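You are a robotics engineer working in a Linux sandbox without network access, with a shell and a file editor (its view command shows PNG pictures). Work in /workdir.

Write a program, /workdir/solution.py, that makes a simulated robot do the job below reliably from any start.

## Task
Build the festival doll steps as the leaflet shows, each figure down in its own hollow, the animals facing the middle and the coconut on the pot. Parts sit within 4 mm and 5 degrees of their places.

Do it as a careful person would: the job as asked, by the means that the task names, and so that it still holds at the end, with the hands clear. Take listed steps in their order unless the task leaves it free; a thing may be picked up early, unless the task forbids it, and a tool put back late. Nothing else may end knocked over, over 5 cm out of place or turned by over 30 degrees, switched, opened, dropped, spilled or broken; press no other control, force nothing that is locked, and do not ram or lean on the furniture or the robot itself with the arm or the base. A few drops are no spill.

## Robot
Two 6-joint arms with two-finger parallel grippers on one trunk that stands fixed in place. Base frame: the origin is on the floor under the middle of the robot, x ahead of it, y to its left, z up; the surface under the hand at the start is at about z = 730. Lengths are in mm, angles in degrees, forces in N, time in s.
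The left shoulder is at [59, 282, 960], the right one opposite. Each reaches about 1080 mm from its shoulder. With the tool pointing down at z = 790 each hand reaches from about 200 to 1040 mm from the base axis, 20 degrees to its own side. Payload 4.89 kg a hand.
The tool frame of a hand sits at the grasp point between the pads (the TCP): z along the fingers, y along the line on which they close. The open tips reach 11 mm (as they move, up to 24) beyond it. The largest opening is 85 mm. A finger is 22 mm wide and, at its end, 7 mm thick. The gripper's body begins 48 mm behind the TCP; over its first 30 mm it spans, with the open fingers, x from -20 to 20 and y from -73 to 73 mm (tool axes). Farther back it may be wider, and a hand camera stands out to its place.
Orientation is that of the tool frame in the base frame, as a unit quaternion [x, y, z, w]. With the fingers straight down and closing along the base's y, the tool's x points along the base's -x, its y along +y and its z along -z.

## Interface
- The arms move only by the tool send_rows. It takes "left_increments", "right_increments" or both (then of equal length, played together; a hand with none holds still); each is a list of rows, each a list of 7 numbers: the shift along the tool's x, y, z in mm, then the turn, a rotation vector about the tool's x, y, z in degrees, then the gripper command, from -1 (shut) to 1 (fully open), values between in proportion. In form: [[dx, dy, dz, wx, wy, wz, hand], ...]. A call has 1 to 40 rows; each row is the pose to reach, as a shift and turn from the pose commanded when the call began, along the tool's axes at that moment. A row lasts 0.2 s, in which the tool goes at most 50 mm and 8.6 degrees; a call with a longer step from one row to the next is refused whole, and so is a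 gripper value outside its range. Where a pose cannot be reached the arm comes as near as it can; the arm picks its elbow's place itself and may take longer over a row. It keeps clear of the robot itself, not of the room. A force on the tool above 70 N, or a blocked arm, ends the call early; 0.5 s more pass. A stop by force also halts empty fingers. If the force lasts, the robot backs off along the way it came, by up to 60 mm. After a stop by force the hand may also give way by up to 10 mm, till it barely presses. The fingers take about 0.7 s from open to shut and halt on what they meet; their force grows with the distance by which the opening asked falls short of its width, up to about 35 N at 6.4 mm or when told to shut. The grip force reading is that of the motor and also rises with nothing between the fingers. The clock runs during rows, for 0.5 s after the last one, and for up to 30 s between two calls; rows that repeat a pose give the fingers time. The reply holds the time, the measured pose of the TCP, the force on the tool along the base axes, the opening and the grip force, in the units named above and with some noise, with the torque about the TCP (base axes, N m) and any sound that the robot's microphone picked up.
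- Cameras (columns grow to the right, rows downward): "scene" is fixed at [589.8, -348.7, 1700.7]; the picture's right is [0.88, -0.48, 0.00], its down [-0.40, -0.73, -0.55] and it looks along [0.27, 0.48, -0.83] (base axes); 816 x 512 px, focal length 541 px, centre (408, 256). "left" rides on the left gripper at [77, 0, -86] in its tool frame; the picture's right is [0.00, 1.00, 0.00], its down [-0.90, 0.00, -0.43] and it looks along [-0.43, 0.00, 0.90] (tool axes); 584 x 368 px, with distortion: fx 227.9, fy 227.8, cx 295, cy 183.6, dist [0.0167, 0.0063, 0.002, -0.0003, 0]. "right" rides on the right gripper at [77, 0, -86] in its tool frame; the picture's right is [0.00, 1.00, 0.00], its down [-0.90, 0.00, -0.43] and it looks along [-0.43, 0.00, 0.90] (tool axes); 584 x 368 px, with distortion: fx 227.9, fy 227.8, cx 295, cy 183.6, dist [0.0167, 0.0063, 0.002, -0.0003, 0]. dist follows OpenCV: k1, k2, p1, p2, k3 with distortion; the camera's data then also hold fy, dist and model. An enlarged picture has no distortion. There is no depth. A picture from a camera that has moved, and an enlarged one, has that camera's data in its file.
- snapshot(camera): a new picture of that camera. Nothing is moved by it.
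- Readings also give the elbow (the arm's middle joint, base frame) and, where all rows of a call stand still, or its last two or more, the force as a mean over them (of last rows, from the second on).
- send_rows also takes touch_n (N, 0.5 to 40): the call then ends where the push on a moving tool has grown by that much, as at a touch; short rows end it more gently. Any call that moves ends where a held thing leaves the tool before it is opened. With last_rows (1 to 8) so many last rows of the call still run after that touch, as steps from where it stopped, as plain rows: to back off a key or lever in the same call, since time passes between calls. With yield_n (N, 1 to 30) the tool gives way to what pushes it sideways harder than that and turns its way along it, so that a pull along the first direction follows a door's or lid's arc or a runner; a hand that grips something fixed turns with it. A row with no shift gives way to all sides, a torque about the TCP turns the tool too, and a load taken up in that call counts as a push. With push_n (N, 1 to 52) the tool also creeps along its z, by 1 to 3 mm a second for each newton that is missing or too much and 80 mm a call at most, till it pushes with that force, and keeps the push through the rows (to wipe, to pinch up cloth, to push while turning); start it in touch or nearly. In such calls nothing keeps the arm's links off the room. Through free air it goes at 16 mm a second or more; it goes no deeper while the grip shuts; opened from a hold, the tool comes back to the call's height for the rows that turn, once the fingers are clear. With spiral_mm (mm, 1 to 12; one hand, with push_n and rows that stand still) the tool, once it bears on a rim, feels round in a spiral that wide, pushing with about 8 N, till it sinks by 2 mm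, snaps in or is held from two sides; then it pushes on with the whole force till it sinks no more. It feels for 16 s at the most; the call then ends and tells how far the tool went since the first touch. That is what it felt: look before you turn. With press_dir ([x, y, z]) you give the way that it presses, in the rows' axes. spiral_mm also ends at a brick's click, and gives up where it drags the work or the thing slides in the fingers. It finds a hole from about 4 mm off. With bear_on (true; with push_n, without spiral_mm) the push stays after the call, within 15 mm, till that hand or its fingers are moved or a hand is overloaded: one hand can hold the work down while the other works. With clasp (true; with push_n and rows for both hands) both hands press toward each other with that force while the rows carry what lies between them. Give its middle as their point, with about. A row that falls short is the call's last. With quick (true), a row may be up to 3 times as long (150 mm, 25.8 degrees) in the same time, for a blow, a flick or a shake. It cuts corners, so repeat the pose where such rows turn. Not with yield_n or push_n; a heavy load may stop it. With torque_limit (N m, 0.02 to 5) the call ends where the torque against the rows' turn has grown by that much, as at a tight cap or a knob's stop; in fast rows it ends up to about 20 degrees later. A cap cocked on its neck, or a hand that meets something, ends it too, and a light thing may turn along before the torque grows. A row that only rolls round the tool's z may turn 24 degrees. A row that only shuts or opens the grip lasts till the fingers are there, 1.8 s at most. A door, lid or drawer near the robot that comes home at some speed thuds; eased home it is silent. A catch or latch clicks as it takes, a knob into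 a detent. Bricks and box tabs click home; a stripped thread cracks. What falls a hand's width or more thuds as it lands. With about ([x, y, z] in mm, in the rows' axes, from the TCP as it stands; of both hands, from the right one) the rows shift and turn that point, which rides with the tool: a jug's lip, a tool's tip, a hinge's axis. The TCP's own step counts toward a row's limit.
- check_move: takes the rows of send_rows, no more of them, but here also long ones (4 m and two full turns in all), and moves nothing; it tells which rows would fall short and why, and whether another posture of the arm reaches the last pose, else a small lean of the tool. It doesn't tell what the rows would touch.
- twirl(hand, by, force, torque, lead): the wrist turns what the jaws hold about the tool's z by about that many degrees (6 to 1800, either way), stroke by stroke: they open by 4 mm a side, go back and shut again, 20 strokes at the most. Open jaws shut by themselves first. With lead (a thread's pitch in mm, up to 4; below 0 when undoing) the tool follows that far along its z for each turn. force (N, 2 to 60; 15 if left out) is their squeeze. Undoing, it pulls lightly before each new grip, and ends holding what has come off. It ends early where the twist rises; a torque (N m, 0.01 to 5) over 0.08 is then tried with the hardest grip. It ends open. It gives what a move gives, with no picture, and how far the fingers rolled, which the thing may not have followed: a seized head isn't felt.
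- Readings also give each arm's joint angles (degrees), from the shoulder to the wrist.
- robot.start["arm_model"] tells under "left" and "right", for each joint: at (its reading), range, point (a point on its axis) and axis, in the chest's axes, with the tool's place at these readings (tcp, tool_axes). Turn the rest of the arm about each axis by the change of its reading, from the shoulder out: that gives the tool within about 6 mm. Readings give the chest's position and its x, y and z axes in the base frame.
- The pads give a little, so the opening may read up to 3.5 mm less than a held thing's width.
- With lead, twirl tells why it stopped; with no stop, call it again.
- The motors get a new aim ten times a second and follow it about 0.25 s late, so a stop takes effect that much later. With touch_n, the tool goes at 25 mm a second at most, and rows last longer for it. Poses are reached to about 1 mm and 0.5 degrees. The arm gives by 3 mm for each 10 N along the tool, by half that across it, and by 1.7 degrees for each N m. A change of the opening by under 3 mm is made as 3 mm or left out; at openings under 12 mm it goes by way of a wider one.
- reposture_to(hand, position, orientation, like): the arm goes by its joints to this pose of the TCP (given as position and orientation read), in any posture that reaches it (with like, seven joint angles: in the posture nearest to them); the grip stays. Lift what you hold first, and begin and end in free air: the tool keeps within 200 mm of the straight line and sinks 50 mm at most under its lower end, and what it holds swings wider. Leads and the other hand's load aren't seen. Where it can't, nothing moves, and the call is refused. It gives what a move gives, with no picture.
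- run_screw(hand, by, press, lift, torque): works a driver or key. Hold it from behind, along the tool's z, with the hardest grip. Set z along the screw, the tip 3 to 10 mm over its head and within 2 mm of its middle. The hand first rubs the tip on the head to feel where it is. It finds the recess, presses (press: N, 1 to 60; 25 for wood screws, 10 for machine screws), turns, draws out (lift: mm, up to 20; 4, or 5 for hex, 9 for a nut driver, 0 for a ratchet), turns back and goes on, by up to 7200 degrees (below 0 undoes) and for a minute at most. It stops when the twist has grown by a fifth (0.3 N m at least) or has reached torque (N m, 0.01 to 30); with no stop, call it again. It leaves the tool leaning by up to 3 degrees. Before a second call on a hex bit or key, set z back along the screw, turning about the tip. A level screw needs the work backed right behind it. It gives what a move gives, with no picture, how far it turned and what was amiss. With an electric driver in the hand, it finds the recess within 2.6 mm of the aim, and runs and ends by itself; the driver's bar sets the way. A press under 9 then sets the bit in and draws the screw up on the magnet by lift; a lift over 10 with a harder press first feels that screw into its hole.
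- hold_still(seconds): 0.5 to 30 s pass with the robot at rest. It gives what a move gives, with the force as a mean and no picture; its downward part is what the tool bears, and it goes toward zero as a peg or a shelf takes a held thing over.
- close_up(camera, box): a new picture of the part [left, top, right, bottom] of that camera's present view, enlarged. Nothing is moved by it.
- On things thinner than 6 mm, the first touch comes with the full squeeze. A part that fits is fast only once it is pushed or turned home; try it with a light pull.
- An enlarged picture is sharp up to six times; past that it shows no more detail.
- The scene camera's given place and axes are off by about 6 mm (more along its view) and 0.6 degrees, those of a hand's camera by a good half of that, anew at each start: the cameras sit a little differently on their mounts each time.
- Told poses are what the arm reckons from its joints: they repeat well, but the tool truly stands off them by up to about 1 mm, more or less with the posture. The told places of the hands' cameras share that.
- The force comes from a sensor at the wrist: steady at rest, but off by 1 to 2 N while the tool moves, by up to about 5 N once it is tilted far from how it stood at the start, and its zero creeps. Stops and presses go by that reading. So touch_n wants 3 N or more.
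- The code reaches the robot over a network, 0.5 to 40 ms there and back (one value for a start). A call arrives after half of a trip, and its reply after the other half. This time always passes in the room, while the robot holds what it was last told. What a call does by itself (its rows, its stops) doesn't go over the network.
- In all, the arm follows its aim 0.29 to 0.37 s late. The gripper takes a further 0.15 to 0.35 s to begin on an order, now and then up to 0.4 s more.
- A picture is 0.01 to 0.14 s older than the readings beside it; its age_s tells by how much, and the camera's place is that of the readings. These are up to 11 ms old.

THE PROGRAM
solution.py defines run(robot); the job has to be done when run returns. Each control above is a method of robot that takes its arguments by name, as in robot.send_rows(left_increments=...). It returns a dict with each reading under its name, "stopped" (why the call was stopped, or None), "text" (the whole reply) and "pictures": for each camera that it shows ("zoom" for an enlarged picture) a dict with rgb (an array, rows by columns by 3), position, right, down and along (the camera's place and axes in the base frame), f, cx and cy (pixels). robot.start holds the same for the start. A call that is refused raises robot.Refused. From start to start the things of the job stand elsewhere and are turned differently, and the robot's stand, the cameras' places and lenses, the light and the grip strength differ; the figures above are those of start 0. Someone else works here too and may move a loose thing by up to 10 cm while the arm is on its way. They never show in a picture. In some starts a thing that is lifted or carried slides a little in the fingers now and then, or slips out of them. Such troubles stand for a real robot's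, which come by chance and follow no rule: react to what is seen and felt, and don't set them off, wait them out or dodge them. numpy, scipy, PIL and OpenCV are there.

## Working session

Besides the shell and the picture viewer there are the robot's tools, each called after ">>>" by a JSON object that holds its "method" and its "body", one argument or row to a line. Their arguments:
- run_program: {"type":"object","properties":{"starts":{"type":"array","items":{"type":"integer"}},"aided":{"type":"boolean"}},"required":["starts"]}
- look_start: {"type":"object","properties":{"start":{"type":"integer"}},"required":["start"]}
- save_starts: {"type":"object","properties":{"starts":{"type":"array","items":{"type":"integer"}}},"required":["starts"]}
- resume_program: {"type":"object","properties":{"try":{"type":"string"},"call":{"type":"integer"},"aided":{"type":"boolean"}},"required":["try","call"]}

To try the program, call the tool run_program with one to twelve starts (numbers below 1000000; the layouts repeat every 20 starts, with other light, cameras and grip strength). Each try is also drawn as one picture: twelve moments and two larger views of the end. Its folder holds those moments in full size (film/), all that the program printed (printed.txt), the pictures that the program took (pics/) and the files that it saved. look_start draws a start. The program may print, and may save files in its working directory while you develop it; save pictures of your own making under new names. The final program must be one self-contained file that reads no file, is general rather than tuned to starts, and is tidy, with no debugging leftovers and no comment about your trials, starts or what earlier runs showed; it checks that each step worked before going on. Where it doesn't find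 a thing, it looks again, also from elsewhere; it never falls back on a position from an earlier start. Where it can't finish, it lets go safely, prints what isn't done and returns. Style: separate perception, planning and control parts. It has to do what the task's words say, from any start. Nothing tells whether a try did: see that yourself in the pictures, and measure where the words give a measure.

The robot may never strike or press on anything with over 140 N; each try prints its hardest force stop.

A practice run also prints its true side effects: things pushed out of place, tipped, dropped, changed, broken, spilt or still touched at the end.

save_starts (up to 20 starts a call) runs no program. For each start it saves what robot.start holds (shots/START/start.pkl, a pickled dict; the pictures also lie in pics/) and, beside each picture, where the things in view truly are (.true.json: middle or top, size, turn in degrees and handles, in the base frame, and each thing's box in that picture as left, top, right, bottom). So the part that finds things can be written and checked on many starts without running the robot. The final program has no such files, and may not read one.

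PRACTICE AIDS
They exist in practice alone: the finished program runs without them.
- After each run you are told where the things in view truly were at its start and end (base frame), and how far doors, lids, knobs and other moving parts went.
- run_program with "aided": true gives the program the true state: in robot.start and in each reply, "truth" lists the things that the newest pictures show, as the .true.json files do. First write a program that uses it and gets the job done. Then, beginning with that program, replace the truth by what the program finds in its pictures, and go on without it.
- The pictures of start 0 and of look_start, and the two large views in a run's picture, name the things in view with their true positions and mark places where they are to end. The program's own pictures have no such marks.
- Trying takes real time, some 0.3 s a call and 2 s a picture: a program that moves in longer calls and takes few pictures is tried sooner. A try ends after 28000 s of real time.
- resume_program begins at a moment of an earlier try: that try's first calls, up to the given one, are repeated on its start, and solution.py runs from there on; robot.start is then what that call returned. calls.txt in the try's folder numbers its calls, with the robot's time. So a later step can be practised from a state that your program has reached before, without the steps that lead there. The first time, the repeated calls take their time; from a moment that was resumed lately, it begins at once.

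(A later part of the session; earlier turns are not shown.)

```bash
cd /workdir; cat src/h_job.py
```

```text
# =============================================================================
# The job
# =============================================================================

PARKED = {"left": shift(480, 520, 1030) @ TOOL_DOWN, "right": shift(480, -440, 1030) @ TOOL_DOWN}
WORK_AREA = {"left": np.array([830.0, 520.0, TABLE_Z]), "right": np.array([830.0, -80.0, TABLE_Z])}
# Places to look from: the azimuth, tilt and roll of the tool.
STATIONS = ((0, 5), (50, 15), (-50, 20), (10, 30, 180))
ALL_SIDES = ((0, 20), (65, 20), (-65, 20), (0, 0, 180))
WATCH_POSTS = ((5, 35), (25, 45), (-20, 40), (5, 25))


class Builder:
    def __init__(self, robot):
        self.world = World()
        self.hands = {name: Hand(robot, name) for name in ("left", "right")}
        self.eyes = Perception(robot, self.hands, self.world)
        self.planner = Planner(self.hands, self.world)
        self.base_is_near = False

    # ---- getting about -------------------------------------------------------

    def make_room(self, hand):
        """Parks the other hand if it is free; tells whether it moved."""
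        other = self.planner.other(hand)
        if other.load or apart(other.pose, PARKED[other.name])[0] < 10:
            return False
        route = self.planner.any_route(other, PARKED[other.name])
        if route:
            other.travel(route)
        return bool(route)

    def go(self, hand, target):
        """Moves a hand through free air, parking the other one if it is in the way."""
        if max(apart(hand.pose, target)) < 1:
            return
        route = self.planner.route(hand, target, ROOMY)
        if route is None:
            self.make_room(hand)
            route = self.planner.any_route(hand, target)
        if route is None:
            raise Trouble(f"the {hand.name} arm has no free way")
        hand.travel(route)

    def face(self, hand, target, distance, azimuth, tilt, roll=0):
        """Brings a hand's camera to look at the target, as nearly as it can from this side of its shoulder."""
        toward = target - hand.arm.shoulder
        azimuth += np.degrees(np.arctan2(toward[1], toward[0]))
        wishes = [(distance + farther, azimuth + aside, tilt + more, roll)
                  for aside in (0, -20, 20) for farther in (0, 50, 100) for more in (0, 8, 16, 28)]
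        pose = self.planner.viewpoint(hand, target, wishes)
        if pose is None:
            return False
        hand.opening = FULL_OPENING
        try:
            self.go(hand, pose)
        except Trouble:
            return False
        return True

    # ---- learning where things are -------------------------------------------

    def circle(self, hand, area, distance, tiles, least):
        """Looks at an area from one side after another, and yields the newest pictures."""
        views = []
        for station in STATIONS:
            if self.face(hand, area[0], distance, *station):
                views.append(self.eyes.look_over(hand.name, area, tiles))
                if len(views) >= least:
                    yield sum(views[-2:], [])

    def find(self, kinds, hand, area, distance, tiles=1, least=1):
        """Finds all things of these kinds that stand in an area."""
        for views in self.circle(hand, area, distance, tiles, least):
            self.eyes.discover(kinds, views, area)
            if not self.world.missing(kinds):
                return
        raise Trouble("not found: " + ", ".join(kind.name for kind in self.world.missing(kinds)))

    def calibrate(self, hand):
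        base = self.world.base
        for stations in (((300, 0, 18, -110), (290, 0, 32, -15), (300, 25, 25, 70), (300, 0, 25, 150)),
                         ((330, 20, 25, 120), (330, -20, 25, 40), (330, 0, 35, -50), (330, 0, 20, -130))):
            views = [self.eyes.look(hand.name, base.corners(15)) for station in stations if self.face(hand, base.middle, *station)]
            if len(views) > 2 and self.eyes.calibrate(hand.name, views):
                return
        raise Trouble(f"the {hand.name} camera could not be calibrated")

    def survey(self):
        world, (left, right) = self.world, self.hands.values()
        self.find([BASE], left, (WORK_AREA["left"] - 270 * Y, 150 * X, 200 * Y), 430)
        self.eyes.discover([LEAFLET], [self.eyes.look("scene")], (WORK_AREA["left"] + 300 * X, 130 * X, 250 * Y))
        for hand, kind in ((left, BOARD_TRAY), (right, FIGURE_TRAY)):
            self.calibrate(hand)
            self.find([kind], hand, (WORK_AREA[hand.name], 200 * X, 200 * Y), 450)
            tray = world.all(kind)[0]
            top = np.r_[tray.middle[:2], TRAY_Z], 175 * tray.pose[:3, 0], 160 * tray.pose[:3, 1]
            self.find(KEPT_ON[kind], hand, top, 340, 1 if hand is left else 2, 2)
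        world.fixtures += [(blocks_shape(8), board.pose @ turn(Z, board.kind.blocks)) for board in world.all(SIDE, APRON, ARCH)]
        world.unexplored = []

    def free_hand(self, point):
        """The empty hand nearest to a point, with the other one out of its way."""
        hand = min((hand for hand in self.hands.values() if not hand.load), key=lambda hand: np.linalg.norm(hand.arm.shoulder - point))
        self.make_room(hand)
        return hand

    def examine(self, thing):
        """Looks at a thing that has turned up from all round, to settle how it lies."""
        hand, kind, middle = self.free_hand(thing.middle), thing.kind, thing.middle
        views = [self.eyes.look(hand.name, thing.corners(35)) for station in ALL_SIDES
                 if self.face(hand, middle, 170 + kind.shape.radius, *station)]
        if len(views) > 1:
            self.world.forget(thing)
            reach = 10 + 0.3 * kind.shape.radius
            self.eyes.discover([kind], views, (middle, reach * X, reach * Y), fallen=True)

    def search(self, stray):
        """Searches where a lost thing was last, then farther around, and notes what else was disturbed there."""
        world, last = self.world, np.r_[stray.middle[:2], TRAY_Z]
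        for middle, reach, distance in [(last, 125, 270), (last, 260, 400)] + [(middle, 280, 420) for middle in WORK_AREA.values()]:
            area = middle, reach * X, reach * Y
            for views in self.circle(self.free_hand(middle), area, distance + stray.kind.shape.radius, 2 if stray.kind.is_figure else 1, 2):
                if stray is world.base or not self.eyes.is_borne_out(world.base, views):
                    self.eyes.locate_stand(views, area)
                    self.base_is_near = False
                for thing in self.eyes.gone(views, last, 110):
                    world.forget(thing)
                for thing in self.eyes.discover(PARTS, views, area, fallen=True):
                    self.examine(thing)
                if stray not in world.strays:
                    return
        world.strays.remove(stray)
        raise Trouble(f"the {stray.kind.name} could not be found again")

    def inspect(self):
        """Looks the stand over, and frees the places of things that sit right in neither of two looks."""
        world, doubtful = self.world, self.world.open_places
        hand = self.free_hand(world.base.middle)
        for station in ((0, 25), (30, 15)):
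            if doubtful and self.face(hand, world.base.middle + 90 * Z, 320, *station):
                doubtful = [place for place in doubtful if not (
                    self.eyes.locate_placed(place, [self.eyes.look(hand.name, place.thing.corners(25))]) and world.fits(place, place.thing, 1.2))]
        for place in doubtful:
            world.forget(place.thing)

    # ---- taking and leaving --------------------------------------------------

    def reach_for(self, hand, thing, grasp):
        """Looks at a thing from just behind the grasp, moves in and shuts the fingers on it."""
        self.planner.failures[hand, thing, grasp] += 1
        hand.opening = self.planner.opening_for(hand, thing, grasp)
        back, giver = shift(0, 0, -grasp.back), self.planner.other(hand)
        self.go(hand, thing.pose @ grasp.pose @ back)
        if abs(hand.width - hand.opening) > 3:
            hand.set_opening(hand.opening)
        expected, shows = thing.middle, self.eyes.locate(thing, [self.eyes.look(hand.name, thing.corners(14))])
        if giver.load is not thing and (not shows or np.linalg.norm(thing.middle - expected) > 8):
            raise Lost(thing, "is not where it was")
        if not shows:
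            giver.check_grip()
            raise Trouble(f"the {thing.kind.name} does not show in the other hand")
        for neighbour in self.eyes.gone([self.eyes.look(hand.name)], thing.middle, 120):
            raise Lost(neighbour, "is not where it was")
        target = thing.pose @ grasp.pose
        if not self.planner.is_clear(hand, target, thing, hand.opening):
            raise Trouble(f"the {thing.kind.name} cannot be taken as planned")
        hand.slide((target @ shift(0, 0, 4 - grasp.back), 5), (target @ shift(0, 0, -8), 5), (target, 3), touch_n=6)
        if apart(hand.pose, target)[0] > 2.5 or not hand.close_on(thing, grasp):
            hand.set_opening(min(grasp.width + grasp.play, FULL_OPENING))
            hand.slide((hand.aim @ back, 12))
            raise Trouble(f"the {thing.kind.name} was not handed over") if giver.load is thing else Lost(thing, "was not gripped")
        self.planner.failures[hand, thing, grasp] -= 1

    def pick(self, hand, thing, grasp):
        self.reach_for(hand, thing, grasp)
        hand.slide((shift(0, 0, LIFT) @ hand.aim, 8))

    def bring(self, hand, pose):
        """Carries the held thing to a pose in the air, and looks how it sits in the fingers."""
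        self.go(hand, pose @ hand.grasp.pose)
        if not self.eyes.locate_held(hand, [self.eyes.look(hand.name, hand.load.corners(14))]):
            hand.check_grip()

    def hand_over(self, giver, pose, grasp):
        self.bring(giver, pose)
        self.reach_for(self.planner.other(giver), giver.load, grasp)
        giver.let_go(2 * RELEASE_GAP)

    def set_down(self, hand, pose):
        self.bring(hand, shift(0, 0, LIFT) @ pose)
        hand.slide((shift(0, 0, 8) @ pose @ hand.grasp.pose, 5), (shift(0, 0, -8) @ pose @ hand.grasp.pose, 2), touch_n=3)
        hand.let_go()

    def set_aside(self, hand, wanted=()):
        cost, pose = self.planner.choose_spot(hand, hand.load, hand.grasp, shunned=wanted)
        if not np.isfinite(cost):
            raise Trouble(f"there is no room to set the {hand.load.kind.name} down")
        self.set_down(hand, pose)

    def drag(self, thing, hand, press, pull):
        """Slides a thing under the finger tips, and looks where it has come to lie."""
        hand.opening = 0
        self.go(hand, shift(0, 0, LIFT) @ thing.pose @ press.pose)
        hand.slide((shift(0, 0, -12) @ thing.pose @ press.pose, 3), touch_n=4)
        hand.slide((shift(0, 0, -1.5) @ hand.aim, 2), (shift(*pull - 1.5 * Z) @ hand.aim, 5), touch_n=25)
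        hand.slide((shift(0, 0, LIFT) @ hand.aim, 8))
        thing.pose = shift(*pull) @ thing.pose
        self.examine(thing)

    def draw_base_near(self):
        """Slides the base toward the robot if the arch could not be put on it otherwise."""
        world, hand, grasps = self.world, self.hands["left"], grasps_of(BASE)
        pull = self.planner.base_shift()
        if pull.any():
            self.reach_for(hand, world.base, grasps[np.argmin(self.planner.take_costs(hand, world.base, grasps))])
            hand.slide((shift(*pull) @ hand.aim, 5))
            hand.let_go()
            for place in world.places:
                if place.thing:
                    place.thing.pose = world.seat(place)
        self.base_is_near = True

    # ---- building ------------------------------------------------------------

    def watch(self, hand, place, attempt):
        """Brings the other hand's camera to look at a place; gives the names of the cameras that see it."""
        watcher = self.planner.other(hand)
        target, distance = (self.world.seat(place)[:3, 3] + 20 * Z, 340) if place.kind.is_figure else (self.world.base.middle + 70 * Z, 440)
        return [hand.name] + [watcher.name] * self.face(watcher, target, distance, *WATCH_POSTS[attempt])

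    def measure(self, hand, place, cameras):
        """Looks at the held thing and at its place. Gives how far the thing was from where it was
        thought to be, or infinity if the pictures leave doubt."""
        thing, expected = hand.load, hand.load.pose
        seat = Thing(thing.kind, self.world.nearest_seat(place, thing.pose))
        points = np.vstack([thing.corners(8), seat.corners(30)])
        held, borne = self.eyes.measure(hand, place, [self.eyes.look(camera, points) for camera in cameras])
        if not held:
            hand.check_grip()
        if len(cameras) > 1 and not borne:
            raise Lost(self.world.bearer(place), "is not where it was")
        return apart(expected, thing.pose)[0] if held and borne else np.inf

    def insert(self, hand, place, slack):
        """Lowers the held thing till it touches; tells whether it got down to its seat, and lifts it again if not."""
        kind, seated = place.kind, self.world.nearest_seat(place, hand.load.pose) @ hand.grasp.pose
        if not self.planner.is_clear(hand, seated, hand.load, hand.width + RELEASE_GAP):
            raise Trouble(f"the {kind.name} has slid too far in the fingers")
        above, rim, below = (shift(0, 0, height) @ seated for height in (kind.entry + 7, kind.entry + 2, -6))
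        hand.slide((above, 5), (rim, 2), (below, 2), touch_n=4 if kind.is_figure else 9)
        if hand.pose[2, 3] - seated[2, 3] < slack:
            return True
        hand.slide((above, 8), (shift(*hover_shift(kind, self.world.base.pose)) @ seated, 8), rest=2)
        return False

    def put(self, hand, place, seat):
        """Puts the held thing into its place and checks that it sits there."""
        thing, kind, cameras = hand.load, place.kind, [hand.name]
        self.go(hand, shift(*hover_shift(kind, self.world.base.pose)) @ seat @ hand.grasp.pose)
        for attempt in range(len(WATCH_POSTS)):
            if attempt or kind.entry > HOLLOW_DEPTH or self.measure(hand, place, cameras) > 2.5:
                cameras = self.watch(hand, place, attempt)
                if self.measure(hand, place, cameras) == np.inf:
                    continue
            if self.insert(hand, place, 1.8 + 0.5 * attempt):
                break
        else:
            hand.grasp.setbacks += 1
            self.inspect()
            raise Trouble(f"the {kind.name} does not go into its place")
        hand.let_go()
        place.thing = thing
        if not self.eyes.locate_placed(place, [self.eyes.look(camera, thing.corners(25)) for camera in cameras]):
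            raise Lost(thing, "did not stay in its place")
        if not self.world.fits(place, thing):
            place.thing = None
            raise Trouble(f"the {kind.name} does not sit right")

    def fetch(self, place):
        """Picks up a thing for the place, or one that is in the way; what cannot be taken is slid free first."""
        world, planner = self.world, self.planner
        on_seat = world.crowding(place.kind, world.seat(place), 8)
        wanted = [thing for thing in on_seat if thing.kind is place.kind] or world.loose(place.kind)
        blocking = [thing for thing in on_seat if thing not in wanted]
        things = blocking or wanted

        def choose():
            return planner.choose_clearing(blocking, wanted) if blocking else planner.choose_pick(place, wanted)

        if not (choice := choose()):
            near = [other for part in things + [Thing(place.kind, world.seat(place))] for other in world.crowding(part.kind, part.pose, 70)]
            near = [other for other in dict.fromkeys(near) if other not in blocking + wanted]
            with world.without(near):
                would_help = near and choose()
            choice = would_help and planner.choose_clearing(near, wanted)
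        if choice:
            self.pick(*choice)
        elif drag := planner.choose_drag(things[0]):
            self.drag(things[0], *drag)
        else:
            raise Lost(things[0], "cannot be taken as it seems to lie")

    def deliver(self, hand, place):
        """Brings the held thing to its place, or first changes the grasp on it."""
        cost, seat = self.planner.choose_seat(hand, place)
        if (burden := cost + 20 * hand.grasp.setbacks) > DETOUR:
            onward, pose, grasp = self.planner.choose_regrasp(hand, hand.load, hand.grasp, self.planner.onward_costs(place, hand.load))
            if onward < burden + hand.grasp.cost:
                return self.hand_over(hand, pose, grasp) if grasp else self.set_down(hand, pose)
        if not np.isfinite(cost):
            raise Trouble(f"the {place.kind.name} cannot be brought to its place")
        return self.put(hand, place, seat)

    def advance(self, place):
        """Takes the next step toward filling a place."""
        hand = next((hand for hand in self.hands.values() if hand.load), None)
        if self.world.strays:
            self.search(self.world.strays[0])
        elif hand and hand.load.kind is place.kind:
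            self.deliver(hand, place)
        elif hand:
            self.set_aside(hand, self.world.loose(place.kind))
        elif not self.base_is_near and self.world.loose(ARCH):
            self.draw_base_near()
        else:
            self.fetch(place)

    def next_place(self, steps):
        """The first empty place that is still worth trying; only figures may be passed over."""
        at_hand = [thing.kind for thing in self.world.loose(*PARTS) + self.world.strays]
        for place in self.world.places:
            if not place.thing and self.world.bearer(place) and place.kind in at_hand and steps[place] < 30:
                return place
            if not place.thing and not place.kind.is_figure:
                return None
        return None

    def build(self):
        self.survey()
        steps = collections.Counter()
        for _ in range(3):
            while place := self.next_place(steps):
                steps[place] += 1
                try:
                    self.advance(place)
                except Trouble as trouble:
                    print(f"{place.name}: {trouble}")
                    if isinstance(trouble, Lost):
                        self.world.forget(trouble.thing)
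            if any(hand.load for hand in self.hands.values()):
                return
            self.inspect()
            if not self.next_place(steps):
                return

    def withdraw(self):
        """Leaves the hands empty and clear of the work."""
        for hand in self.hands.values():
            with contextlib.suppress(Trouble):
                if hand.load:
                    self.set_aside(hand)
            with contextlib.suppress(Trouble):
                if hand.load:
                    hand.slide((shift(0, 0, TABLE_Z - hand.pose[2, 3]) @ hand.aim, 5), touch_n=4)
                    hand.let_go()
            with contextlib.suppress(Trouble):
                self.go(hand, PARKED[hand.name])


def run(robot):
    builder = Builder(robot)
    for phase in (builder.build, builder.withdraw):
        try:
            phase()
        except (Trouble, robot.Refused) as trouble:
            print(f"Stopped: {trouble}")
    missing = [place.name for place in builder.world.places if not place.thing]
    print("Not done: " + ", ".join(missing) if missing else "The doll steps are built.")
```

```bash
cd /workdir; cat src/f_planning.py
```

```text
# =============================================================================
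# Planning
# =============================================================================

RELEASE_GAP = 5.0
LIFT = 22.0
TRAVEL_ROOM = 18.0
ROOMY, NARROW = 0.08, 0.035
SWEEP = np.array([1.3, 1.3, 0.9, 0.45, 0.35, 0.2])  # cm that the hand sweeps for a degree of each joint
FOLDED = np.array([-20, -5, 112, 105, 90, 0])
DETOUR, ROUGH = 25.0, 40.0
HAND_OVERS = np.array([shift(*point) @ turn(Z, yaw) @ turn(X, tilt) @ turn(Y, pitch)
                       for point in ((760, -60, 900), (720, 0, 950), (760, 0, 1010), (700, 100, 1040))
                       for yaw in range(0, 360, 30) for tilt in range(0, 360, 45) for pitch in (0, 45, -45, 90, -90)])


@dataclass(eq=False)
class Grasp:
    """The tool's pose in the frame of a thing, the width there, how far back the fingers are clear of it,
    how much wider they may open, and how often the thing held so would not go into its place."""
    pose: np.ndarray
    width: float
    back: float
    cost: float
    play: float
    setbacks: int = 0


@functools.cache
def grasps_of(kind):
    found = []
    for pinch in kind.pinches:
        fingers = gripper_points(round(pinch.width + 3))
        for tilt, roll, depth, yaw in itertools.product(pinch.tilts, (0, 180), pinch.depths, pinch.turns):
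            pose = shift(*pinch.point) @ pinch.lie @ aimed(yaw, tilt, roll) @ shift(0, 0, depth - fingertip(pinch.width))
            if tilt == 0 and roll or not pinch.in_recess and kind.shape.gap(carry(pose, fingers)).min() < 0:
                continue
            local = carry(inverse(pose), kind.shape.edge_points)
            back = np.clip(fingertip(pinch.width) - local[np.abs(local[:, 0]) < 16, 2].min() + 14, 36, 70)
            cost = pinch.cost + (tilt / pinch.tilting) ** 2 + roll / 360 + pinch.depths.index(depth)
            found.append(Grasp(pose, pinch.width, back, cost, pinch.play))
    return found


def rough_grasps(thing):
    """Grasps from above on a thing that lies awkwardly: wherever two spots of it face each other between the pads."""
    shape, rng, found = thing.kind.shape, np.random.default_rng(0), []
    points = np.vstack([shape.face_points, shape.edge_points])
    for point in carry(thing.pose, rng.choice(shape.face_points, 4000)):
        tips = inverse(thing.pose) @ shift(*point + rng.normal(0, 3, 3)) @ turn(Z, rng.uniform(0, 360)) @ turn(X, rng.normal(0, 12)) \
            @ aimed(0, rng.normal(0, 25), 0)
        local = carry(inverse(tips), points)
        local = local[(np.abs(local[:, 0]) < 11) & (local[:, 2] < 0)]
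        if len(local) and 12 < (width := np.ptp(local[:, 1])) < 72 and local[:, 2].min() > -45:
            low, high = local[:, 1].min(), local[:, 1].max()
            spots = np.array([local[np.abs(local[:, 1] - side) < 0.8].mean(0) for side in (low, high)])
            skew = np.linalg.norm(np.ptp(spots, axis=0)[::2]) / width
            lever = np.linalg.norm((carry(inverse(tips), shape.balance) - spots.mean(0))[:2]) / shape.radius
            if skew < 0.3 and (np.abs(spots[:, 0]) < 8.5).all() and (np.abs(spots[:, 2] + 17) < 14.5).all():
                found.append(Grasp(tips @ shift(0, (low + high) / 2, -fingertip(width)), width, 50, ROUGH + 20 * skew + 10 * lever, 16))
    return [grasp for grasp in found if shape.gap(carry(grasp.pose, gripper_points(round(grasp.width + 3)))).min() > 0]


def presses(thing):
    """Ways to set the shut fingers on top of a thing, near its balance."""
    shape = thing.kind.shape
    tops = carry(thing.pose, shape.face_points[shape.face_normals @ thing.pose[2, :3] > 0.6])
    top = tops[np.argmin(np.linalg.norm(tops - carry(thing.pose, shape.balance), axis=1) - tops[:, 2])]
    return [Grasp(inverse(thing.pose) @ shift(*top + 11 * np.sin(np.radians(tilt)) * Z) @ aimed(azimuth, tilt, roll) @ shift(0, 0, -fingertip(0)),
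                  0, 30, tilt / 20, 0) for azimuth in range(0, 360, 30) for tilt in (0, 15, 30, 45) for roll in (0, 180)]


def aimed(azimuth, tilt, roll):
    """The tool pointing down, tilted toward the azimuth and rolled."""
    return turn(Z, azimuth) @ turn(Y, -tilt) @ TOOL_DOWN @ turn(Z, roll)


def looking_at(target, distance, azimuth, tilt, roll):
    """The tool's pose at which its camera has the target just clear of the fingers."""
    return shift(*target) @ aimed(azimuth, tilt, roll) @ shift(*-carry(CAMERA_ON_TOOL, distance * unit((0, -0.1, 1))))


def hover_shift(kind, base_pose):
    """From a thing's seat to where it waits for a look."""
    return (kind.entry + 12) * Z + (11 * base_pose[:3, 1] if kind is SIDE else -9 * base_pose[:3, 0])


class Room:
    """Obstacles, and how near an arm comes to them."""

    def __init__(self, parts):
        self.parts = parts
        corners = [carry(pose, solids.corners) for solids, pose in parts]
        self.bounds = [(c.min(0), c.max(0)) for c in corners]

    def gaps(self, points, limit):
        gaps = np.full(len(points), limit, np.float32)
        low, high = points.min(0) - limit, points.max(0) + limit
        x, y, z = np.ascontiguousarray(points.T)
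        for (solids, pose), (a, b) in zip(self.parts, self.bounds):
            if (a < high).all() and (b > low).all():
                near = np.flatnonzero((z < b[2] + limit) & (y > a[1] - limit) & (y < b[1] + limit) & (x > a[0] - limit) & (x < b[0] + limit))
                for some in np.split(near, np.arange(20000, len(near), 20000)) if len(near) else ():
                    gaps[some] = np.minimum(gaps[some], solids.gap(carry(inverse(pose), points[some])))
        return gaps

    def clearance(self, arm, joints, points, limit):
        """For each row of joint angles, the least gap to the links and to the given points of the tool frame."""
        tools = arm.tool(joints).astype(np.float32)
        swept = np.asarray(points, np.float32) @ tools[:, :3, :3].transpose(0, 2, 1) + tools[:, None, :3, 3]
        centres, radii = arm.balls(joints)
        links = self.gaps(centres.reshape(-1, 3), limit + radii.max()).reshape(len(tools), -1) - radii
        return np.minimum(self.gaps(swept.reshape(-1, 3), limit).reshape(len(tools), -1).min(1), links.min(1))

    def blocks_sight(self, eyes, target):
        blocked = np.zeros(len(eyes), bool)
        for solids, pose in self.parts:
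            blocked |= solids.hides(carry(inverse(pose), eyes), carry(inverse(pose), target))
        return blocked


def cheaper(*options):
    return min(options, key=lambda option: option[0])


def join_ways(outs, backs, is_free):
    """Grows ways from both ends, mostly toward a folded arm, till two of them can be joined."""
    rng = np.random.default_rng(0)
    for order in (1, -1) * 500:
        ways, others = (outs, backs)[::order]
        way = ways[rng.integers(len(ways))]
        via = way[-1] + (FOLDED - way[-1]) * np.maximum(rng.uniform(-1, 1, 6), 0) * rng.integers(2) + rng.normal(0, 3, 6)
        if (via > Arm.LOWEST).all() and (via < Arm.HIGHEST).all() and is_free(way[-1], via):
            ways.append(way + [via])
            other = min(others, key=lambda other: np.abs(other[-1] - via) @ SWEEP)
            if is_free(via, other[-1]):
                return (ways[-1] + other[::-1])[::order]
    return None


def body_of(hand, joints=None):
    """An arm with its hand, as obstacles."""
    joints = hand.joints if joints is None else joints
    return [(hand.arm.solids(joints), np.eye(4)), (gripper(round(max(hand.width, hand.opening))), hand.arm.tool(joints)[0])]


def load_points(kind, grasp):
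    return carry(inverse(grasp.pose), np.vstack([kind.shape.edge_points[::4], kind.shape.face_points[::6]]))


class Planner:
    """Chooses hands, grasps, places to look from and ways through the room."""

    def __init__(self, hands, world):
        self.hands, self.world = hands, world
        self.failures = collections.Counter()

    def other(self, hand):
        return next(other for other in self.hands.values() if other is not hand)

    def swept_points(self, hand):
        widths = {round(hand.width)} | (set() if hand.load else {round(hand.opening)})
        points = [gripper_points(width)[::2] for width in widths]
        return np.vstack(points + ([load_points(hand.load.kind, hand.grasp)] if hand.load else []))

    def route(self, hand, target, widening):
        """Joint angles of the corners of a free way to a pose, or None.
        The gap asked for grows by `widening` for each mm away from the ends."""
        arm, points = hand.arm, self.swept_points(hand)
        room = Room(self.world.obstacles([hand.load]) + body_of(self.other(hand)))
        (start, goal), reachable = arm.solve([hand.pose, target])
        room_at = room.clearance(arm, [start, goal], points, TRAVEL_ROOM)
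        if not reachable[1] or room_at[1] < -1:
            return None

        def is_free(a, b):
            joints = np.linspace(a, b, int(np.abs(b - a) @ SWEEP) + 2)
            tools = arm.tool(joints)
            needed = np.full(len(joints), TRAVEL_ROOM - 0.5)
            for end, gap in zip((hand.pose, target), room_at):
                needed = np.minimum(needed, min(gap - 0.1 / widening, 6) + widening * np.linalg.norm(tools[:, :3, 3] - end[:3, 3], axis=1))
            return all((room.clearance(arm, joints[k::4], points, TRAVEL_ROOM) >= needed[k::4]).all() for k in range(min(4, len(joints))))

        def exits(joints, pose):
            raised = joints + np.outer((3, 6, 10, 15), (0, -1, 0, -1, 0, 0))
            straight, fine = arm.solve([way for d in (40, 90) for way in (shift(0, 0, d) @ pose, pose @ shift(0, 0, -d))])
            ways = [[joints, via] for via in [*raised, *straight[fine]] if is_free(joints, via)]
            higher = [way + [via] for way in ways for via in way[-1] + np.outer((8, 16), (0, -1, 0.4, -0.6, 0, 0)) if is_free(way[-1], via)]
            return [[joints]] + ways + higher

        def effort(way):
            return np.max(np.abs(np.diff(way, axis=0)) * (3, 3, 2, 1, 1, 1), axis=1).sum() + 10 * len(way)

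        if is_free(start, goal):
            return [start, goal]
        outs, backs = exits(start, hand.pose), exits(goal, target)
        for out, back in sorted(itertools.product(outs, backs), key=lambda pair: effort(pair[0] + pair[1][::-1])):
            if is_free(out[-1], back[-1]):
                return out + back[::-1]
        return join_ways(outs, backs, is_free) if widening < ROOMY else None

    def any_route(self, hand, target):
        return self.route(hand, target, ROOMY) or self.route(hand, target, NARROW)

    def viewpoint(self, hand, target, wishes):
        """The first of the wished (distance, azimuth, tilt, roll) from which the hand can look at the target."""
        room = Room(self.world.obstacles([hand.load]) + (body_of(self.other(hand)) if self.other(hand).load else []))
        for wish in wishes:
            pose = looking_at(target, *wish)
            joints, reachable = hand.arm.solve(pose)
            if reachable[0] and joints[0, 2] > 18 and room.clearance(hand.arm, joints, gripper_points(85), 20)[0] > 15:
                return pose
        return None

    def is_clear(self, hand, pose, thing, width):
        """Whether the hand can take this pose at this opening and meet nothing but the thing."""
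        joints, reachable = hand.arm.solve(pose)
        return reachable[0] and Room(self.world.obstacles([thing])).clearance(hand.arm, joints, gripper_points(round(width)), 2)[0] > -1

    def station_costs(self, arm, kind, poses, grasps, rise, room):
        """The cost of taking or leaving a thing at each of the poses (rows) by each of the grasps (columns)."""
        tools = (np.array(poses)[:, None] @ np.array([grasp.pose for grasp in grasps])).reshape(-1, 4, 4)
        widths, backs = np.tile([(round(grasp.width + RELEASE_GAP), grasp.back) for grasp in grasps], (len(poses), 1)).T
        _, first, copies = np.unique(np.c_[(tools.reshape(-1, 16) * 20 + 0.013).round(), widths], axis=0, return_index=True, return_inverse=True)
        tools, widths, backs = tools[first], widths[first], backs[first]
        stops = np.tile(tools, (4, 1, 1, 1))
        stops[1, :, :3, 3] += rise
        stops[2:, :, :3, 3] -= np.multiply.outer((0.4, 1.0), backs[:, None] * tools[:, :3, 2])
        joints, reachable = arm.solve(stops)
        strain = arm.strain(joints).reshape(4, -1).max(0)
        joints = joints.reshape(4, -1, 6)
        alive = reachable.reshape(4, -1).all(0) & (np.ptp(joints, axis=0).max(1) < 40)
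        gaps = np.full(len(tools), 8.0)
        for (stop, stride), width in itertools.product([(joints[0], 12)] + [(stop, 1) for stop in joints], np.unique(widths)):
            some = np.flatnonzero(alive & (widths == width))
            if len(some):
                gaps[some] = np.minimum(gaps[some], room.clearance(arm, stop[some], gripper_points(int(width))[::stride], 8))
                alive &= gaps > 1.2
        costs = np.where(alive, strain + ((8 - gaps) / 2.5) ** 2, np.inf)
        if np.ptp(np.array(poses)[:, :3, 3], axis=0).max() < 1:
            eyes = (stops[1] @ CAMERA_ON_TOOL)[alive, :3, 3]
            costs[alive] += 4 * room.blocks_sight(eyes, carry(poses[0], kind.shape.middle) + rise)
        return costs[copies.ravel()].reshape(len(poses), -1)

    def seat_costs(self, hand, place, grasps, without):
        rise = hover_shift(place.kind, self.world.base.pose)
        return self.station_costs(hand.arm, place.kind, self.world.seats(place), grasps, rise, Room(self.world.obstacles(without)))

    def own_costs(self, hand, thing, grasps):
        return np.array([grasp.cost + 10 * self.failures[hand, thing, grasp] for grasp in grasps])

    def take_costs(self, hand, thing, grasps):
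        room = Room(self.world.obstacles([thing]))
        return self.station_costs(hand.arm, thing.kind, [thing.pose], grasps, LIFT * Z, room)[0] + self.own_costs(hand, thing, grasps)

    def turning_costs(self, place, thing):
        """For each seat, a cost of turning the thing round to it."""
        return np.array([apart(seat, thing.pose)[1] / (200 if thing.kind.is_figure else 40) for seat in self.world.seats(place)])

    def picks(self, things, limit):
        """The ways to take one of the things, as (cost, hand, thing, grasp), the cheapest first."""
        options = []
        for thing in things:
            grasps = [grasp for grasp in grasps_of(thing.kind) if grasp.cost < limit] + (rough_grasps(thing) if limit == np.inf else [])
            options += [(cost, hand, thing, grasp) for hand in self.hands.values()
                        for grasp, cost in zip(grasps, self.take_costs(hand, thing, grasps)) if np.isfinite(cost)]
        return sorted(options, key=lambda option: option[0])

    def shortlist(self, things):
        """The best few ways to take one of the things and a sample of the rest, first without rough grasps and then with them."""
        for limit in (ROUGH, np.inf):
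            options = [option for option in self.picks(things, limit) if limit == ROUGH or option[3].cost >= ROUGH]
            yield from options[:3] + options[3::len(options) // 12 + 1]

    def choose_pick(self, place, things):
        """The hand, thing and grasp that lead to the place best: straight, by a hand-over or by setting it down."""
        best = np.inf, None
        for limit, enough in ((5, 10), (ROUGH, DETOUR)):
            options = self.picks(things, limit)
            for (hand, thing), group in itertools.groupby(sorted(options, key=lambda o: (o[1].name, id(o[2]))), lambda o: o[1:3]):
                costs, _, _, grasps = zip(*group)
                costs = (self.seat_costs(hand, place, grasps, [thing]).T + self.turning_costs(place, thing)).min(1) + costs
                best = cheaper(best, (costs.min() + 1.5 * (hand.name == "right"), (hand, thing, grasps[costs.argmin()])))
            if best[0] < enough:
                return best[1]
        onward = functools.cache(lambda thing: self.onward_costs(place, thing))
        for cost, hand, thing, grasp in self.shortlist(things):
            if cost + 10 < best[0]:
                best = cheaper(best, (cost + 10 + self.choose_regrasp(hand, thing, grasp, onward(thing))[0], (hand, thing, grasp)))
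                if best[0] < cost + 10 + DETOUR:
                    break
        return best[1]

    def choose_clearing(self, things, wanted):
        """The hand, thing and grasp by which one of the things can be set aside, away from the wanted ones, or None."""
        for thing in things:
            for _, hand, _, grasp in self.shortlist([thing]):
                if np.isfinite(self.choose_spot(hand, thing, grasp, shunned=wanted)[0]):
                    return hand, thing, grasp
        return None

    def choose_drag(self, thing):
        """The hand, the press and the shift by which a thing is slid to where it can be taken, or None."""
        room, kind, options = Room(self.world.obstacles([thing])), thing.kind, presses(thing)
        points, best = carry(thing.pose, kind.shape.face_points[::3]), (np.inf, None)
        for distance, azimuth in itertools.product((20, 35, 55, 80), range(0, 360, 45)):
            pull = distance * turn(Z, azimuth)[:3, 0]
            moved = Thing(kind, shift(*pull) @ thing.pose)
            swept = np.vstack([points + share * pull + 3 * Z for share in np.linspace(0.2, 1, 5)])
            if distance / 3 > best[0] or moved.middle[0] < min(thing.middle[0], 700) or room.gaps(swept, 1).min() < -1.5:
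                continue
            with self.world.without([thing]):
                taking = min((option[0] for option in self.picks([moved], ROUGH)), default=np.inf)
            for hand in self.hands.values():
                costs = self.station_costs(hand.arm, kind, [thing.pose, moved.pose], options, LIFT * Z, room).sum(0)
                costs += self.own_costs(hand, thing, options) + taking + distance / 3
                best = cheaper(best, (costs.min(), (hand, options[costs.argmin()], pull)))
        return best[1]

    def choose_seat(self, hand, place):
        """The cost of the seat that the hand reaches best with the thing as it holds it, and that seat."""
        costs = self.seat_costs(hand, place, [hand.grasp], [hand.load])[:, 0]
        best = np.argmin(costs + self.turning_costs(place, hand.load))
        return costs[best], self.world.seats(place)[best]

    def onward_costs(self, place, thing):
        """For each hand and grasp, the cost of going on to the place; a figure may do so by yet another grasp."""
        grasps = grasps_of(place.kind)
        detours = np.array([DETOUR + 2 * grasp.cost if thing.kind.is_figure else np.inf for grasp in grasps])
        return {hand: np.minimum(self.seat_costs(hand, place, grasps, [thing]).min(0), detours + 5 * (hand.name == "right"))
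                + self.own_costs(hand, thing, grasps) for hand in self.hands.values()}

    def choose_regrasp(self, hand, thing, grasp, onward):
        """The cost of the best change of grasp, the thing's pose for it and, for a hand-over, the other hand's grasp."""
        best = np.inf, None, None
        if thing.kind.is_figure or thing.kind is TREAD:
            best = *self.choose_spot(hand, thing, grasp, onward), None
        if best[0] > DETOUR or lean(best[1]) > 1:
            best = cheaper(best, self.choose_hand_over(hand, thing, grasp, onward[self.other(hand)]))
        if not thing.kind.is_figure and best[0] == np.inf:
            costs = self.own_costs(self.other(hand), thing, grasps_of(thing.kind))
            best = self.choose_hand_over(hand, thing, grasp, costs + DETOUR, onward[hand])
        return best

    def choose_spot(self, hand, thing, grasp, onward=None, shunned=()):
        """The cost and the pose of the best free spot on a tray for setting the thing down and going on from there."""
        room, kind, grasps = Room(self.world.obstacles([thing])), thing.kind, grasps_of(thing.kind)
        trays = self.world.all(BOARD_TRAY, FIGURE_TRAY)
        crowd = Room(self.world.parts([thing] + trays) + self.world.fixtures[1:])
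        rests = [min((rest @ spin for spin in kind.spins), key=lambda pose: (pose @ grasp.pose)[2, 2]) for rest in kind.rests]
        rests = [rest for rest in rests if (rest @ grasp.pose)[2, 2] < -0.15]
        spots = [carry(tray.pose, grid(tray.kind.shape.high * Z, 120 * X, 105 * Y, 30)) for tray in trays]
        ranks = [np.abs(some[:, 1] - 200) / 30 + np.abs(some[:, 0] - 730) / 10 - crowd.gaps(some + 5 * Z, 80)
                 - 5 * Room([other.part for other in shunned]).gaps(some, 110) for some in spots]
        spots = [some[np.argsort(rank)[:20:4]] for some, rank in zip(spots, ranks)]
        best = np.inf, None
        for rank, (spot, rest) in enumerate(itertools.product(np.stack(spots, axis=1).reshape(-1, 3), rests)):
            poses = [shift(*spot) @ turn(Z, yaw) @ shift(*-carry(rest, kind.shape.middle) * (1, 1, 0)) @ rest for yaw in range(0, 360, 30)]
            poses = [pose for pose in poses if crowd.gaps(carry(pose, kind.shape.face_points[::4]), 20).min() > 12]
            if not poses:
                continue
            costs = self.station_costs(hand.arm, kind, poses, [grasp], LIFT * Z, room)[:, 0] / 2 + 12 * (lean(rest) > 1)
            if onward and np.isfinite(costs).any():
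                tools = rest @ np.array([grasp.pose for grasp in grasps])
                usable = (tools[:, 2, 2] < -0.5) & (np.abs(tools[:, 2, 1]) < 0.3)
                costs += np.min([(self.station_costs(taker.arm, kind, poses, [grasps[k] for k in good], LIFT * Z, room) / 2 + after[good]).min(1)
                                 for taker, after in onward.items() for good in [np.argsort(after + 999 * ~usable)[:16]]], axis=0)
            best = cheaper(best, (costs.min(), poses[costs.argmin()]))
            if best[0] < 8 + 4 * rank / len(rests):
                break
        return best

    def choose_hand_over(self, giver, thing, grasp, onward, returned=None):
        """The cost of the best hand-over, the thing's pose in the air for it, and the other hand's grasp.
        Where the giver's own onward costs are given, the thing has to be handed back."""
        taker, grasps = self.other(giver), grasps_of(thing.kind)
        room = Room(self.world.obstacles([thing]))
        held_by, least_gap = gripper(round(grasp.width + 2 * RELEASE_GAP)), 6 if thing.kind.is_figure else 15
        points = np.vstack([gripper_points(round(grasp.width)), load_points(thing.kind, grasp)])
        poses = HAND_OVERS @ shift(*-thing.kind.shape.middle)
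        giving, reachable = giver.arm.solve(poses @ grasp.pose)
        poses, giving = poses[reachable], giving[reachable]
        ease = giver.arm.strain(giving) + poses[:, 2, 3] / 100 - 2 * poses[:, 2, 2] + (poses @ grasp.pose)[:, 2, 2]
        for k in np.argsort(onward)[:400]:
            second = grasps[k]
            fingers = gripper_points(round(second.width + 2 * RELEASE_GAP))
            if onward[k] == np.inf or not len(poses):
                break
            if held_by.gap(carry(inverse(grasp.pose) @ second.pose, fingers)).min() < least_gap or \
                    returned is not None and self.choose_hand_over(taker, thing, second, returned)[0] == np.inf:
                continue
            taking, reachable = taker.arm.solve(poses @ second.pose)
            before, ready = taker.arm.solve(poses @ second.pose @ shift(0, 0, -second.back))
            costs = np.where(reachable & ready & (np.abs(taking - before).max(1) < 30), ease + taker.arm.strain(taking), np.inf)
            for j in [j for j in np.argsort(costs)[:10] if costs[j] < 20]:
                giving_room, taking_room = (Room(room.parts + body_of(*other)[:1]) for other in ((taker, taking[j]), (giver, giving[j])))
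                if giving_room.clearance(giver.arm, giving[j], points, 25)[0] > 20 and \
                        taking_room.clearance(taker.arm, [taking[j], before[j]], fingers, 30).min() > 25:
                    return onward[k], poses[j], second
        return np.inf, None, None

    def opening_for(self, hand, thing, grasp):
        """As wide an opening for taking the thing as its neighbours allow."""
        room = Room(self.world.obstacles([thing]))
        joints = hand.arm.solve(thing.pose @ grasp.pose)[0]
        gaps = {extra: room.clearance(hand.arm, joints, gripper_points(round(grasp.width + extra)), 8)[0] for extra in (16, 12, 8)}
        extra = max(gaps, key=lambda extra: min(gaps[extra] + 0.01 * extra, extra / 2))
        return min(grasp.width + min(extra, grasp.play), FULL_OPENING)

    def base_shift(self):
        """The pull on the base, often none, that lets the arch be fetched past the sides and put on them."""
        world, grasps = self.world, grasps_of(ARCH)
        base, arch = world.base, world.all(ARCH)[0]
        left, right, behind = (world.seat(place) for place in world.places[:3])
        options = []
        for distance in (0, 15, 25, 35, 44, 70, 95, 120, 145):
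            pull = shift(*-distance * base.pose[:3, 0])
            if distance and Room(world.parts(world.stand)).gaps(carry(pull @ base.pose, BASE.shape.edge_points), 10).min() < 4:
                break
            room = Room(world.obstacles([base, arch] + world.all(SIDE)) + [(SIDE.shape, pull @ left), (SIDE.shape, pull @ right)])
            cost = sum(min(99, *(self.station_costs(hand.arm, ARCH, [pose], grasps, rise, room).min() for hand in self.hands.values()))
                       for pose, rise in ((arch.pose, LIFT * Z), (pull @ behind, hover_shift(ARCH, base.pose))))
            options.append((cost + 2 * (distance > 0) + 15 * (distance > 50) + distance / 30, distance))
        return -min(options)[1] * base.pose[:3, 0]
```

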